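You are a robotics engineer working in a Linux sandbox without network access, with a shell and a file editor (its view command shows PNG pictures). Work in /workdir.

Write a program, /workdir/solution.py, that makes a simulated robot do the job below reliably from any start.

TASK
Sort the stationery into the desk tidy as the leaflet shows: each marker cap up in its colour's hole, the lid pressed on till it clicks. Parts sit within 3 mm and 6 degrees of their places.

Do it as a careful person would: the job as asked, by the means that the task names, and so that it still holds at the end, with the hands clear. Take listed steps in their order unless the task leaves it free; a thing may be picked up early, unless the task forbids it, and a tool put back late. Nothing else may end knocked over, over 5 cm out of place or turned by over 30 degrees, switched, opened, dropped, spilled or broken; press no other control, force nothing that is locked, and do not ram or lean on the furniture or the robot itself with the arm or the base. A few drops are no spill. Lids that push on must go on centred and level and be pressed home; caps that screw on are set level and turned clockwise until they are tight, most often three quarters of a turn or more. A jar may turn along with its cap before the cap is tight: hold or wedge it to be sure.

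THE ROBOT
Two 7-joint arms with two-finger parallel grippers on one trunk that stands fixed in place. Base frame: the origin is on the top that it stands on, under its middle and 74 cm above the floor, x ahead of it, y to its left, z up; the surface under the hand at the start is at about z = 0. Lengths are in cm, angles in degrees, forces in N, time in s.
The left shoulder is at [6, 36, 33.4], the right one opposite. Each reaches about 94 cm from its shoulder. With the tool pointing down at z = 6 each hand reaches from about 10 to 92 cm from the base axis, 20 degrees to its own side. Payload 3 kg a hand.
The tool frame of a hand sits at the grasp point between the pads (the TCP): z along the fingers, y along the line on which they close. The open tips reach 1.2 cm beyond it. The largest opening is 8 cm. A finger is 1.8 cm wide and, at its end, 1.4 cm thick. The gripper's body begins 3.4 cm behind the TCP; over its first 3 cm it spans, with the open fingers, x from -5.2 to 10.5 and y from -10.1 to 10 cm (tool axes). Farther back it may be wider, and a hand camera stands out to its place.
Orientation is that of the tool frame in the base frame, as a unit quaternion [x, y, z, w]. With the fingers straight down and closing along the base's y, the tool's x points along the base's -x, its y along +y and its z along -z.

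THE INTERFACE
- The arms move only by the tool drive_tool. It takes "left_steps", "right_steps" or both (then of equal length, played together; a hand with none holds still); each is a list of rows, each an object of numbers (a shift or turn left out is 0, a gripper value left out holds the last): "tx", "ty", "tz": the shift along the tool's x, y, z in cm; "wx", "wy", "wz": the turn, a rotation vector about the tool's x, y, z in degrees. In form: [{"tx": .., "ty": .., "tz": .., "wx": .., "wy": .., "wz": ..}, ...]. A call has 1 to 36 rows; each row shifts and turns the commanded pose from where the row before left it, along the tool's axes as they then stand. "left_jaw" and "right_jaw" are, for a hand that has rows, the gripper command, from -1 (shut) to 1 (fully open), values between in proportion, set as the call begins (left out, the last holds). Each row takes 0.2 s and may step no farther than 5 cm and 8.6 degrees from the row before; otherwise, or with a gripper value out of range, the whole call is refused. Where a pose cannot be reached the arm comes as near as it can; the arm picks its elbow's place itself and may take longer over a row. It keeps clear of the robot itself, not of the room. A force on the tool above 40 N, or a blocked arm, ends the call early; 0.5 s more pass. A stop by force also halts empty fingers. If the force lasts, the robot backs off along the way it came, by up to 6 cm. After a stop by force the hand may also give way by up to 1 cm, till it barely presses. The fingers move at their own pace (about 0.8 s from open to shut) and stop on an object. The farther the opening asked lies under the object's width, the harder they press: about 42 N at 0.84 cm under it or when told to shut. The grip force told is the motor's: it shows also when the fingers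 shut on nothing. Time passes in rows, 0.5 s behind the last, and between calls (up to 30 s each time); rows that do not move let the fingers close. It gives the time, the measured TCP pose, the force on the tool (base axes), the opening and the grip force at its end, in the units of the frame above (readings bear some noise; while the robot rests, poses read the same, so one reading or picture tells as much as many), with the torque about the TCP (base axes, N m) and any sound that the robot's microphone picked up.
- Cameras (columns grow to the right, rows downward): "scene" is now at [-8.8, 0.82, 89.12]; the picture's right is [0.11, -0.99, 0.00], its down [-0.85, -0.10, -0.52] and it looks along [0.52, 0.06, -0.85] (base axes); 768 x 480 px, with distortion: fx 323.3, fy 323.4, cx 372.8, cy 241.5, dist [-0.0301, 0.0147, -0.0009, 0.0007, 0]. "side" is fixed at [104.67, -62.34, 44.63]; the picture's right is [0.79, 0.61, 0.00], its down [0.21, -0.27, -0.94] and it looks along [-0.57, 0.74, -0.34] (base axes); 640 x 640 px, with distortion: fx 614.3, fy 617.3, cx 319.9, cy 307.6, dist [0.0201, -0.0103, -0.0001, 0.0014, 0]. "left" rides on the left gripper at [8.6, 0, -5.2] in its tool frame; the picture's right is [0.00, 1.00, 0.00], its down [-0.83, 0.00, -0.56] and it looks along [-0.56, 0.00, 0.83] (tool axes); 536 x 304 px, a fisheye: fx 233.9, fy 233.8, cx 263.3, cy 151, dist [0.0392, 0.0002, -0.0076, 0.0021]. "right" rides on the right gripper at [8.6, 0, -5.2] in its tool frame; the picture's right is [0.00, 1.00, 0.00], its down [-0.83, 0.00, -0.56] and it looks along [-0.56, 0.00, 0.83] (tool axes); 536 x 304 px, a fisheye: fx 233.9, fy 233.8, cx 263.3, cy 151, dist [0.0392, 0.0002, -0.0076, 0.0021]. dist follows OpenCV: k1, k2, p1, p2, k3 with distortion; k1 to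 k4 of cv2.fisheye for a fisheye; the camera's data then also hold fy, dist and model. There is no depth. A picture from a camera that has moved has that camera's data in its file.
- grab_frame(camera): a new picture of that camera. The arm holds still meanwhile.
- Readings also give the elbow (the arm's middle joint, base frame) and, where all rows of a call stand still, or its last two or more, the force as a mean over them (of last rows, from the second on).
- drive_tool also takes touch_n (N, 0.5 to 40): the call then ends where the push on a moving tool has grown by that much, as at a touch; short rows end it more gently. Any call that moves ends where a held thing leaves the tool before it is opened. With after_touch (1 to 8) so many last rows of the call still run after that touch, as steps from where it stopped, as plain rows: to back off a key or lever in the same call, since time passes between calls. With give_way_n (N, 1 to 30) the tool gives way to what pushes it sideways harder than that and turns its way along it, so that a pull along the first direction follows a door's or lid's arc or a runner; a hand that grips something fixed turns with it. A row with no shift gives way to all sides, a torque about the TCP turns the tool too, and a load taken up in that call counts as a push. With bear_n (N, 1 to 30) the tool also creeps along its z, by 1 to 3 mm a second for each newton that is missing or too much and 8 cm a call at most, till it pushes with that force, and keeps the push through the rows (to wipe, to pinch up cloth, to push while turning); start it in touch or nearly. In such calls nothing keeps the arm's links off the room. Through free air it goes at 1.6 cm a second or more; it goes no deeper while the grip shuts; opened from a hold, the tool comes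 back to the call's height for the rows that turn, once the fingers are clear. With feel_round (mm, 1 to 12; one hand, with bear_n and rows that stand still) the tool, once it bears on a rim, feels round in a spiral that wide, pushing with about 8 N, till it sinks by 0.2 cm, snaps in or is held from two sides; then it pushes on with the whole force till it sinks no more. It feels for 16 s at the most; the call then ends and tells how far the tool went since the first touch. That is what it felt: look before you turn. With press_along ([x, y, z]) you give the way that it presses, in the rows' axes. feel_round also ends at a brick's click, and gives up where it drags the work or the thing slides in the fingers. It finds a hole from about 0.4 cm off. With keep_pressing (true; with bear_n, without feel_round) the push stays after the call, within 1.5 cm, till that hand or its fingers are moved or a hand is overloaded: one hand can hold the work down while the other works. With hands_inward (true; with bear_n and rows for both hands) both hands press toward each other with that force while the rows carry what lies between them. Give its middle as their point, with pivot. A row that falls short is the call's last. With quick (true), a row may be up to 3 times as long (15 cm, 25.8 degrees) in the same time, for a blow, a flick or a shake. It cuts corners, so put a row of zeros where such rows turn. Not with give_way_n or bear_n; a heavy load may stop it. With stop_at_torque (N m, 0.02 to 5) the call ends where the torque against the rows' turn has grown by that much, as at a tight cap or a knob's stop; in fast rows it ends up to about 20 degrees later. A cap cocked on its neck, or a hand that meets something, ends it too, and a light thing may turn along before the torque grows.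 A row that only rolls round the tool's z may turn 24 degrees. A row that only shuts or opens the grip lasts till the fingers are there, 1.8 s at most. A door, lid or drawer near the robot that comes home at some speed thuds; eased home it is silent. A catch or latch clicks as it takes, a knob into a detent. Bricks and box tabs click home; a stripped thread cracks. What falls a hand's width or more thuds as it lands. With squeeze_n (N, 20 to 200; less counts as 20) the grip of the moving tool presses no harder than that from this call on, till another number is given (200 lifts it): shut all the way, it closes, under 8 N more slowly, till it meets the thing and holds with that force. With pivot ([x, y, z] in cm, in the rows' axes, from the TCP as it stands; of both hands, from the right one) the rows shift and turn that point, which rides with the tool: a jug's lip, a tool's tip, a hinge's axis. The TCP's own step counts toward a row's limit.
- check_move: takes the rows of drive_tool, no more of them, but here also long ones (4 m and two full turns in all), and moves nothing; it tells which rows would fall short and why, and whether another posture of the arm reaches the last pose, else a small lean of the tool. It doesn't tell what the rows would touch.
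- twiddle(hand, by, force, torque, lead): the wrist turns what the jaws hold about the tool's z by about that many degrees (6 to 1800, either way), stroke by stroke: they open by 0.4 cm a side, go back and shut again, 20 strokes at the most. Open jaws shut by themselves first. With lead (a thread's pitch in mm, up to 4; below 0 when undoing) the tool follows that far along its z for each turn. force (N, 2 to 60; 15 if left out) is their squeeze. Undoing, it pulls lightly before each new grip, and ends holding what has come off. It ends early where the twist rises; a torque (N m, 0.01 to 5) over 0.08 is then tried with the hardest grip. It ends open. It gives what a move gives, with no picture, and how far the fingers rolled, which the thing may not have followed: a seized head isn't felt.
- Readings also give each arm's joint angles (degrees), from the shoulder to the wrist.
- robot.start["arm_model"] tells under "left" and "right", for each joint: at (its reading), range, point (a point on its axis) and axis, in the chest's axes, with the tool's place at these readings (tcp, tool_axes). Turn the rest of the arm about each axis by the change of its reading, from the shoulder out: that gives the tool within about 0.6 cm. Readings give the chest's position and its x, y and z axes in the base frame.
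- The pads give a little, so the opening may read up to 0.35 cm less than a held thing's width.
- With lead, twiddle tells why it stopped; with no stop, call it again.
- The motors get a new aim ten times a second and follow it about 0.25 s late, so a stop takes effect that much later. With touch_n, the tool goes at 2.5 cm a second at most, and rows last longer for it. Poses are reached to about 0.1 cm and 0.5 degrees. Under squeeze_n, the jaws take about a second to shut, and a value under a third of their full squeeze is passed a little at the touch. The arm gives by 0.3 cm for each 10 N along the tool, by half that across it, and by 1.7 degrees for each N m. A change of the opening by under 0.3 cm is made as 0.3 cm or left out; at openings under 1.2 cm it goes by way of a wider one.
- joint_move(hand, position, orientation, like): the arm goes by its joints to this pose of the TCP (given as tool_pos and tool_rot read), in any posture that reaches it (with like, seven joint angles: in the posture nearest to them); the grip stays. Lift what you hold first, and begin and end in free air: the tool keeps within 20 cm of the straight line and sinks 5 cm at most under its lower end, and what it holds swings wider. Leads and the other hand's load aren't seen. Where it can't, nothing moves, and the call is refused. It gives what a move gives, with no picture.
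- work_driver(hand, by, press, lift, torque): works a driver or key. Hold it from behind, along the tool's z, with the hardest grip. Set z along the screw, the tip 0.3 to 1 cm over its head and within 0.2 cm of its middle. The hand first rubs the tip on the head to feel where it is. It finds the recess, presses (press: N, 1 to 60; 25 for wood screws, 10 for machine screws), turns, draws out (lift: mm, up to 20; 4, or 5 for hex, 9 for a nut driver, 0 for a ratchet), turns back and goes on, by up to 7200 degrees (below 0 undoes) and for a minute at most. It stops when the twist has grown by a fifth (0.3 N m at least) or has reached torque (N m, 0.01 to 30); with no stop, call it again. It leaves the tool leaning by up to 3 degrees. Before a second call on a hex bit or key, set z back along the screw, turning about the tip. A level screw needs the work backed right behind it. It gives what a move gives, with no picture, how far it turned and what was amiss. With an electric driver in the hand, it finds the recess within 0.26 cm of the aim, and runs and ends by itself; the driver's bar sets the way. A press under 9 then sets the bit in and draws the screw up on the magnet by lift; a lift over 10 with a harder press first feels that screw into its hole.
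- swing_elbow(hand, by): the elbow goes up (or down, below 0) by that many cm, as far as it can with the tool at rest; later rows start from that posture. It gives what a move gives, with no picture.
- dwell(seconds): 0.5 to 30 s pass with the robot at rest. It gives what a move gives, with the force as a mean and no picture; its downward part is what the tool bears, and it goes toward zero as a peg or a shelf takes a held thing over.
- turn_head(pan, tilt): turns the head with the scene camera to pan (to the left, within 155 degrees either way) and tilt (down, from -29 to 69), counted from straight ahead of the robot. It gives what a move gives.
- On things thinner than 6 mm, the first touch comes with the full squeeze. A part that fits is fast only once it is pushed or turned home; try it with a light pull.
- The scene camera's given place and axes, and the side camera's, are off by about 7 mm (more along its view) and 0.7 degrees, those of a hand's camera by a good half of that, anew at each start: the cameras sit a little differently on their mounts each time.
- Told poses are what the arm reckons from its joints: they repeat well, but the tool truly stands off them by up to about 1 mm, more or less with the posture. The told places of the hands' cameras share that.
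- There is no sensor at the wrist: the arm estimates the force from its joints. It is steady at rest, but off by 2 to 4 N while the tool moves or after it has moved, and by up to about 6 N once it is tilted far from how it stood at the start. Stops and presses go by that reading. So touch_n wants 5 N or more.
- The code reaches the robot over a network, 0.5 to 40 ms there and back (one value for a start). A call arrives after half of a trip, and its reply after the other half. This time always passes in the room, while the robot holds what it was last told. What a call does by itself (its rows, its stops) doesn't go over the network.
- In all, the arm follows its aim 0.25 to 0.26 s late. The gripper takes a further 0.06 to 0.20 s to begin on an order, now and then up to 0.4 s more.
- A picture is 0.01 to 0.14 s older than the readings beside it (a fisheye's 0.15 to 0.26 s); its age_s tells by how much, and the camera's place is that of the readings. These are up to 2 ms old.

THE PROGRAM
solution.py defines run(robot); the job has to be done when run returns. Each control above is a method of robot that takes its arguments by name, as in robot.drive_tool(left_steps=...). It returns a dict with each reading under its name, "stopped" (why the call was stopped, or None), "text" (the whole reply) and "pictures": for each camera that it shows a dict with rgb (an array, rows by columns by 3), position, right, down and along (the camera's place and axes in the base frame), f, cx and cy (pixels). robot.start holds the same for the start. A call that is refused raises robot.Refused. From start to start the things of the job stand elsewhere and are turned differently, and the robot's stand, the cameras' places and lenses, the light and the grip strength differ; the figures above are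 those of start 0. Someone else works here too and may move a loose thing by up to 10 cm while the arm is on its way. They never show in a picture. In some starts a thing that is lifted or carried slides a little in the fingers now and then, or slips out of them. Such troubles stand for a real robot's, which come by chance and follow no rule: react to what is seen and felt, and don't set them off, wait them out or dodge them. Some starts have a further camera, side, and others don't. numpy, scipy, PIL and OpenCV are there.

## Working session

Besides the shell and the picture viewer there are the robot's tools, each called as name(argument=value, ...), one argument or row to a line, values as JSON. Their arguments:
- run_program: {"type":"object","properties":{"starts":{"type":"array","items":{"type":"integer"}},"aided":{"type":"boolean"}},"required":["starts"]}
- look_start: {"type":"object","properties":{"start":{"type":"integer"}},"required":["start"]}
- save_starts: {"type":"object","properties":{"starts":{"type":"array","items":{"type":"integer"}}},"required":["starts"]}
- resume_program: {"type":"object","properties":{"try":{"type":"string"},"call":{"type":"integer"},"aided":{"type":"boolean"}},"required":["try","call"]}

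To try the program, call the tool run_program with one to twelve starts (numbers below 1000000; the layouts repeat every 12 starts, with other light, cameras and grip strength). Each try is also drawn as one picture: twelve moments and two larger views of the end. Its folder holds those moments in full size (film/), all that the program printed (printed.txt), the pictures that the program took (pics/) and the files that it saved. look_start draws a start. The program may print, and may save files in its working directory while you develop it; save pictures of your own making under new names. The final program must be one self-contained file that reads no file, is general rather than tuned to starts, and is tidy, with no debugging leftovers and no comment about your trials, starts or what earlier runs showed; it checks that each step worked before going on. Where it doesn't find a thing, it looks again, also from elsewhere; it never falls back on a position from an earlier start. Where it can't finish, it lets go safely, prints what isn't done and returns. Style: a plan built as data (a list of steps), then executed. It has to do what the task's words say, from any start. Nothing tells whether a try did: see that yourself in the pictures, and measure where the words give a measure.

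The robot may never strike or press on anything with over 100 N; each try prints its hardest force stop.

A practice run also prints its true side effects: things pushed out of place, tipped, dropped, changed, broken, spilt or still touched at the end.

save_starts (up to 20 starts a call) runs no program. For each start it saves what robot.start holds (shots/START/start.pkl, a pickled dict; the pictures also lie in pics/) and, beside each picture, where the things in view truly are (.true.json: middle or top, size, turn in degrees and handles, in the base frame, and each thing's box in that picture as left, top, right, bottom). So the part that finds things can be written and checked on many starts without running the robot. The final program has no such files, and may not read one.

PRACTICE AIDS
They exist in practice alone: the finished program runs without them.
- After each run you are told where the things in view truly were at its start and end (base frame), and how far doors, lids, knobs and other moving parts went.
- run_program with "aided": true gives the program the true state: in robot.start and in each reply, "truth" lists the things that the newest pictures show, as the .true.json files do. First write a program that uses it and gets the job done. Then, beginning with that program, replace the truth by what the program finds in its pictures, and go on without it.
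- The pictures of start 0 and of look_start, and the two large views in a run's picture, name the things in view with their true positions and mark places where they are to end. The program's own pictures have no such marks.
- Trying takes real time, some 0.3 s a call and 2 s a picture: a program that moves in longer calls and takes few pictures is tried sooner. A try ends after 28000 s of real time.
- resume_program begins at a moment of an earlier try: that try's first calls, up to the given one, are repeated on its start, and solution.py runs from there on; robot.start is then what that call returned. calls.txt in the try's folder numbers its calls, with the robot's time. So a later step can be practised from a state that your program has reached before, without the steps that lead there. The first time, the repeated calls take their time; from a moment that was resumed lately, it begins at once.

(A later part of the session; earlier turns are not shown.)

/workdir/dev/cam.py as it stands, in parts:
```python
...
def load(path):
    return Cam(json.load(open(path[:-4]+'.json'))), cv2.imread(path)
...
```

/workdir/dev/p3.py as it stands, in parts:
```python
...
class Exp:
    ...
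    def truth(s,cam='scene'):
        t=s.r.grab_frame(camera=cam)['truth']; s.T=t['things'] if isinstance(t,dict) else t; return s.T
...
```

View /workdir/start0/pics/000_scene.png

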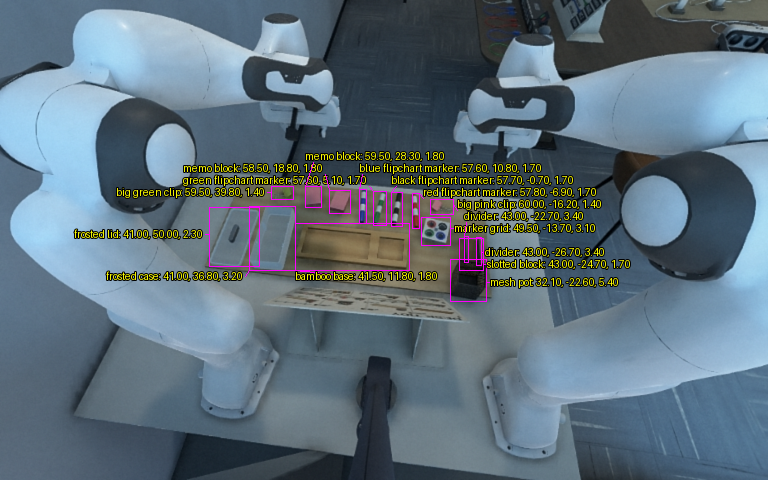

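```bash
cd /workdir && ls runs/009_start120/pics runs/009_start120; cat dev/mont.py; python3 dev/mont.py /tmp/m.png 0.75 4 - runs/009_start120/pics/0[0-9][1-9]*_right.png runs/009_start120/pics/0[1-9]0*_right.png $(ls runs/009_start120/pics/*_left.png | grep -v 000); cat runs/009_start120/pics/000_left.json; python3 -c "
import pickle
t=pickle.load(open('runs/009_start120/truth.pkl','rb'))
print(type(t[0]));
for x in (t[0]['things'] if isinstance(t[0],dict) else t[0]): print(x)
"
```

```text
runs/009_start120:
calls.txt
film
film.png
pics
printed.txt
solution.py
truth.pkl

runs/009_start120/pics:
000_left.json
000_left.png
000_right.json
000_right.png
000_scene.json
000_scene.png
000_side.json
000_side.png
003_right.json
003_right.png
005_right.json
005_right.png
008_right.json
008_right.png
010_right.json
010_right.png
012_right.json
012_right.png
015_right.json
015_right.png
018_right.json
018_right.png
022_left.json
022_left.png
024_left.json
024_left.png
026_left.json
026_left.png
029_left.json
029_left.png
031_left.json
031_left.png
034_left.json
034_left.png
037_left.json
037_left.png
039_scene.json
039_scene.png
import sys,cv2,numpy as np
# usage: mont.py out scale cols crop(x0,y0,x1,y1|-) files...
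out,sc,cols,crop=sys.argv[1],float(sys.argv[2]),int(sys.argv[3]),sys.argv[4]
ims=[]
for f in sys.argv[5:]:
    i=cv2.imread(f)
    if crop!='-':
        x0,y0,x1,y1=map(int,crop.split(',')); i=i[y0:y1,x0:x1]
    i=cv2.resize(i,None,fx=sc,fy=sc,interpolation=cv2.INTER_CUBIC if sc>1 else cv2.INTER_AREA)
    cv2.putText(i,f.split('/')[-1],(4,14),0,0.5,(0,255,255),1); ims.append(i)
h=max(i.shape[0] for i in ims); w=max(i.shape[1] for i in ims)
ims=[cv2.copyMakeBorder(i,0,h-i.shape[0],0,w-i.shape[1],0) for i in ims]
while len(ims)%cols: ims.append(np.zeros_like(ims[0]))
cv2.imwrite(out,np.vstack([np.hstack(ims[i:i+cols]) for i in range(0,len(ims),cols)]))
{"position": [52.28, 27.47, 37.53], "right": [0.0007, 1.0, -0.0004], "down": [0.8265, -0.0003, 0.5628], "along": [0.5628, -0.0007, -0.8265], "f": 233.9, "cx": 263.3, "cy": 151.0, "fy": 233.8, "dist": [0.0392, 0.0002, -0.0076, 0.0021], "model": "fisheye", "age_s": 0.233}<class 'list'>
{'name': 'bamboo base', 'centre': [41.5, 11.8, 1.8], 'size': [34.0, 12.0, 1.8], 'yaw': 90.0, 'tilt': 0, 'foot_top_z': [0.9, 2.7]}
{'name': 'mesh pot', 'centre': [32.1, -22.6, 5.4], 'size': [7.6, 7.6, 9.0], 'yaw': 175.0, 'tilt': 0, 'foot_top_z': [0.9, 9.9]}
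{'name': 'marker grid', 'centre': [49.5, -13.7, 3.1], 'size': [7.8, 7.8, 4.4], 'yaw': 170.0, 'tilt': 0, 'foot_top_z': [0.9, 5.3]}
{'name': 'red flipchart marker', 'centre': [57.8, -6.9, 1.7], 'size': [1.7, 1.7, 13.5], 'yaw': 96.0, 'tilt': 90, 'foot_top_z': [0.9, 2.6]}
{'name': 'black flipchart marker', 'centre': [57.7, -0.7, 1.7], 'size': [1.7, 1.7, 13.5], 'yaw': -94.0, 'tilt': 90, 'foot_top_z': [0.9, 2.6]}
{'name': 'green flipchart marker', 'centre': [57.6, 5.1, 1.7], 'size': [1.7, 1.7, 13.5], 'yaw': 83.0, 'tilt': 90, 'foot_top_z': [0.9, 2.6]}
{'name': 'blue flipchart marker', 'centre': [57.6, 10.8, 1.7], 'size': [1.7, 1.7, 13.5], 'yaw': 94.0, 'tilt': 90, 'foot_top_z': [0.9, 2.6]}
{'name': 'frosted case', 'centre': [41.0, 36.8, 3.2], 'size': [20.4, 9.2, 4.6], 'yaw': -178.0, 'tilt': 0, 'foot_top_z': [0.9, 5.5]}
{'name': 'divider', 'centre': [43.0, -26.7, 3.4], 'size': [0.2, 8.5, 3.9], 'yaw': 90.0, 'tilt': 0, 'foot_top_z': [1.4, 5.3]}
{'name': 'memo block', 'centre': [58.5, 18.8, 1.8], 'size': [5.1, 7.6, 1.7], 'yaw': 81.0, 'tilt': 0, 'foot_top_z': [0.9, 2.6]}
{'name': 'divider', 'centre': [43.0, -22.7, 3.4], 'size': [0.2, 8.5, 3.9], 'yaw': 90.0, 'tilt': 0, 'foot_top_z': [1.4, 5.3]}
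{'name': 'memo block', 'centre': [59.5, 28.3, 1.8], 'size': [5.1, 7.6, 1.7], 'yaw': 104.0, 'tilt': 0, 'foot_top_z': [0.9, 2.6]}
{'name': 'big pink clip', 'centre': [60.0, -16.2, 1.4], 'size': [4.1, 7.1, 1.6], 'yaw': 160.0, 'tilt': 5, 'foot_top_z': [0.3, 2.5]}
{'name': 'big green clip', 'centre': [59.5, 39.8, 1.4], 'size': [4.1, 7.1, 1.6], 'yaw': 25.0, 'tilt': 5, 'foot_top_z': [0.3, 2.5]}
{'name': 'frosted lid', 'centre': [41.0, 50.0, 2.3], 'size': [21.1, 9.9, 2.8], 'yaw': 180.0, 'tilt': 0, 'foot_top_z': [0.9, 3.8]}
{'name': 'slotted block', 'centre': [43.0, -24.7, 1.7], 'size': [6.8, 10.0, 1.6], 'yaw': 90.0, 'tilt': 0, 'foot_top_z': [0.9, 2.5]}
```

View /tmp/m.png

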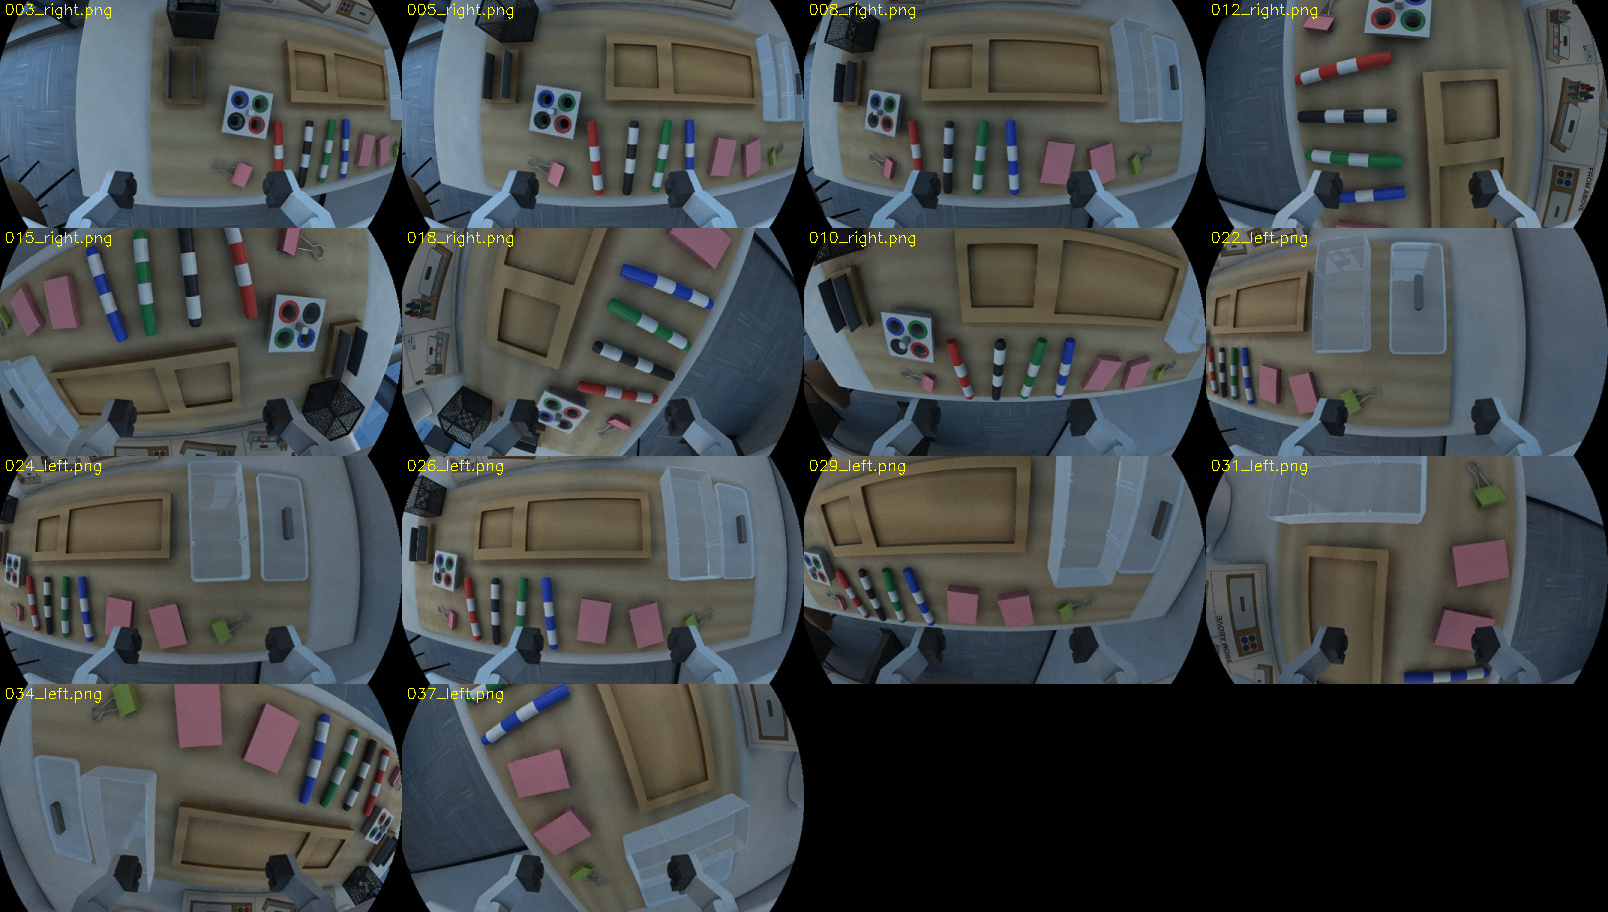

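```bash
cd /workdir && python3 dev/mont.py /tmp/m.png 0.75 4 - $(for s in runs/009_start1*; do ls $s/pics/*_right.png | sed -n 3p; done) $(for s in runs/009_start1*; do ls $s/pics/*_left.png | sed -n 3p; done)
```

```text
(no output)
```

View /tmp/m.png

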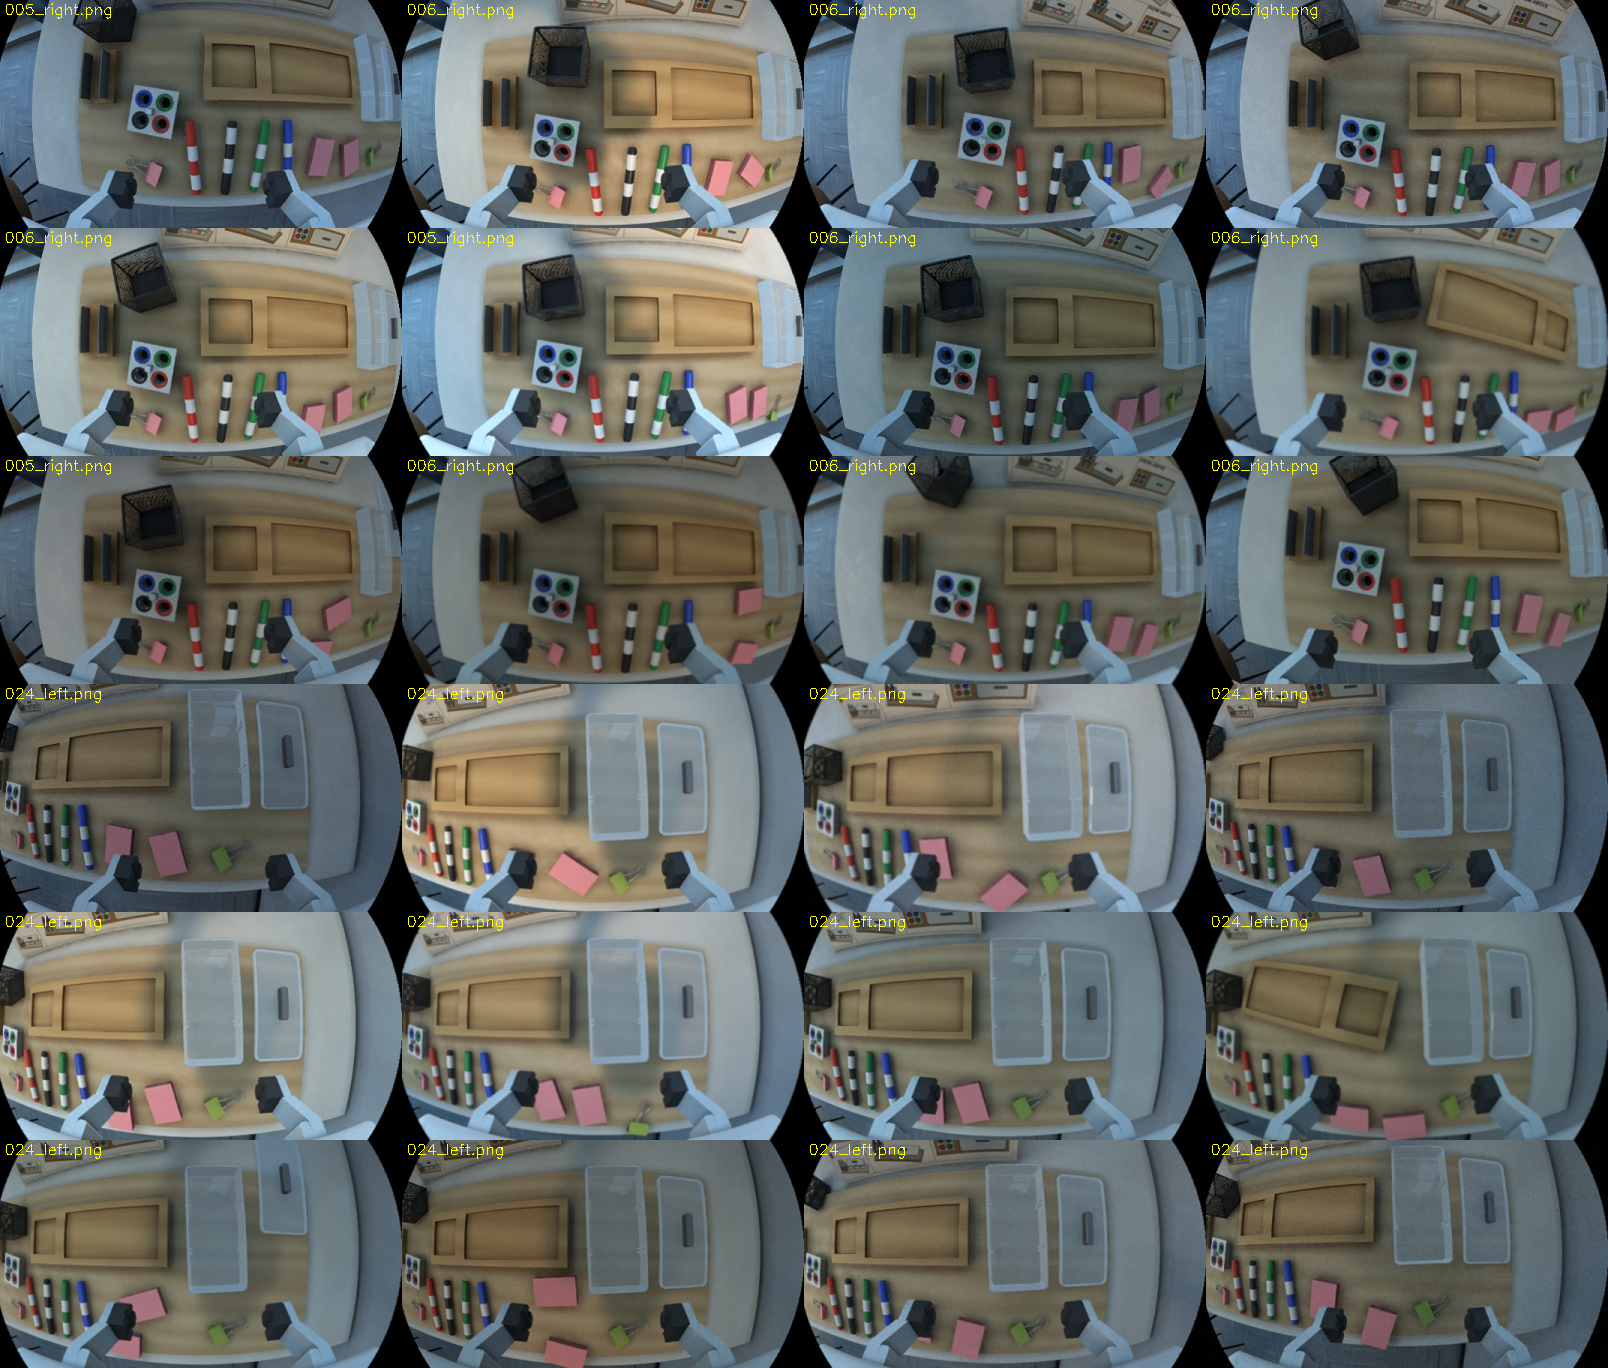

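```bash
cd /workdir/dev && python3 -c "
import pickle
D,TH,m,j,o=pickle.load(open('survey.pkl','rb'))
for k in D: print(k,{a:round(float(b),3) for a,b in D[k].items()})
"; cd ..; ls runs/008_start3/pics/*.png | xargs -n1 basename | tr '\n' ' '; python3 dev/mont.py /tmp/m.png 1 3 - runs/008_start3/pics/{404,416,420,428,449,460,466,479,497}_*.png 2>&1 | tail -1
```

```text
base {'px': -11.819, 'pa': 3.9, 'pb': 3.907, 'pz': 1.009, 'cx': 5.208, 'ca': 10.31, 'cb': 4.707, 'cz': 1.002}
memo {'a': 2.559, 'b': 3.812, 'h': 1.684}
pot {'a': 3.775, 'b': 3.73, 'i': 3.475, 'h': 8.917, 'v': 3.68}
grid {'a': 3.905, 'b': 3.25, 'u': 2.201, 't': 2.579, 'p': 0.461, 'h': 4.313, 'c': 1.805, 'ro': 1.502, 'ri': 1.017}
holder {}
divider {'t': 0.117, 'l': 4.227, 'h': 3.846}
lid {'a': 10.593, 'b': 4.973, 'h': 0.948, 'ha': 3.004, 'hb': 0.713, 'h0': 1.164, 'h1': 2.691}
case {'a': 10.218, 'b': 4.605, 'h': 4.534, 'a0': 10.183, 'b0': 4.561}
marker {'rb': 0.839, 'rc': 0.862, 'z1': -5.671, 'z2': -2.828, 'z3': -0.241, 'z4': 2.386}
clip {'w': 2.078, 'h': 1.68, 'l': 2.603, 'k': 0.737}
330_scene.png 331_scene.png 340_left.png 343_left.png 345_left.png 347_left.png 349_left.png 358_left.png 360_left.png 362_left.png 364_left.png 367_scene.png 372_left.png 375_left.png 377_left.png 379_left.png 381_left.png 385_left.png 388_left.png 390_left.png 392_left.png 395_scene.png 404_right.png 412_right.png 414_right.png 417_right.png 418_scene.png 428_right.png 430_right.png 433_right.png 435_right.png 440_scene.png 449_left.png 452_left.png 454_left.png 456_left.png 458_left.png 467_left.png 469_left.png 471_left.png 473_left.png 476_scene.png 479_left.png 484_right.png 497_left.png 500_left.png 502_left.png 504_left.png 506_left.png 514_left.png 516_left.png 522_left.png 524_left.png 527_scene.png 
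```

```bash
cd /workdir; python3 dev/mont.py /tmp/m.png 1 3 - runs/008_start3/pics/{340,358,404,417,428,449,458,467,479,484,497,514}_*.png
```

```text
(no output)
```

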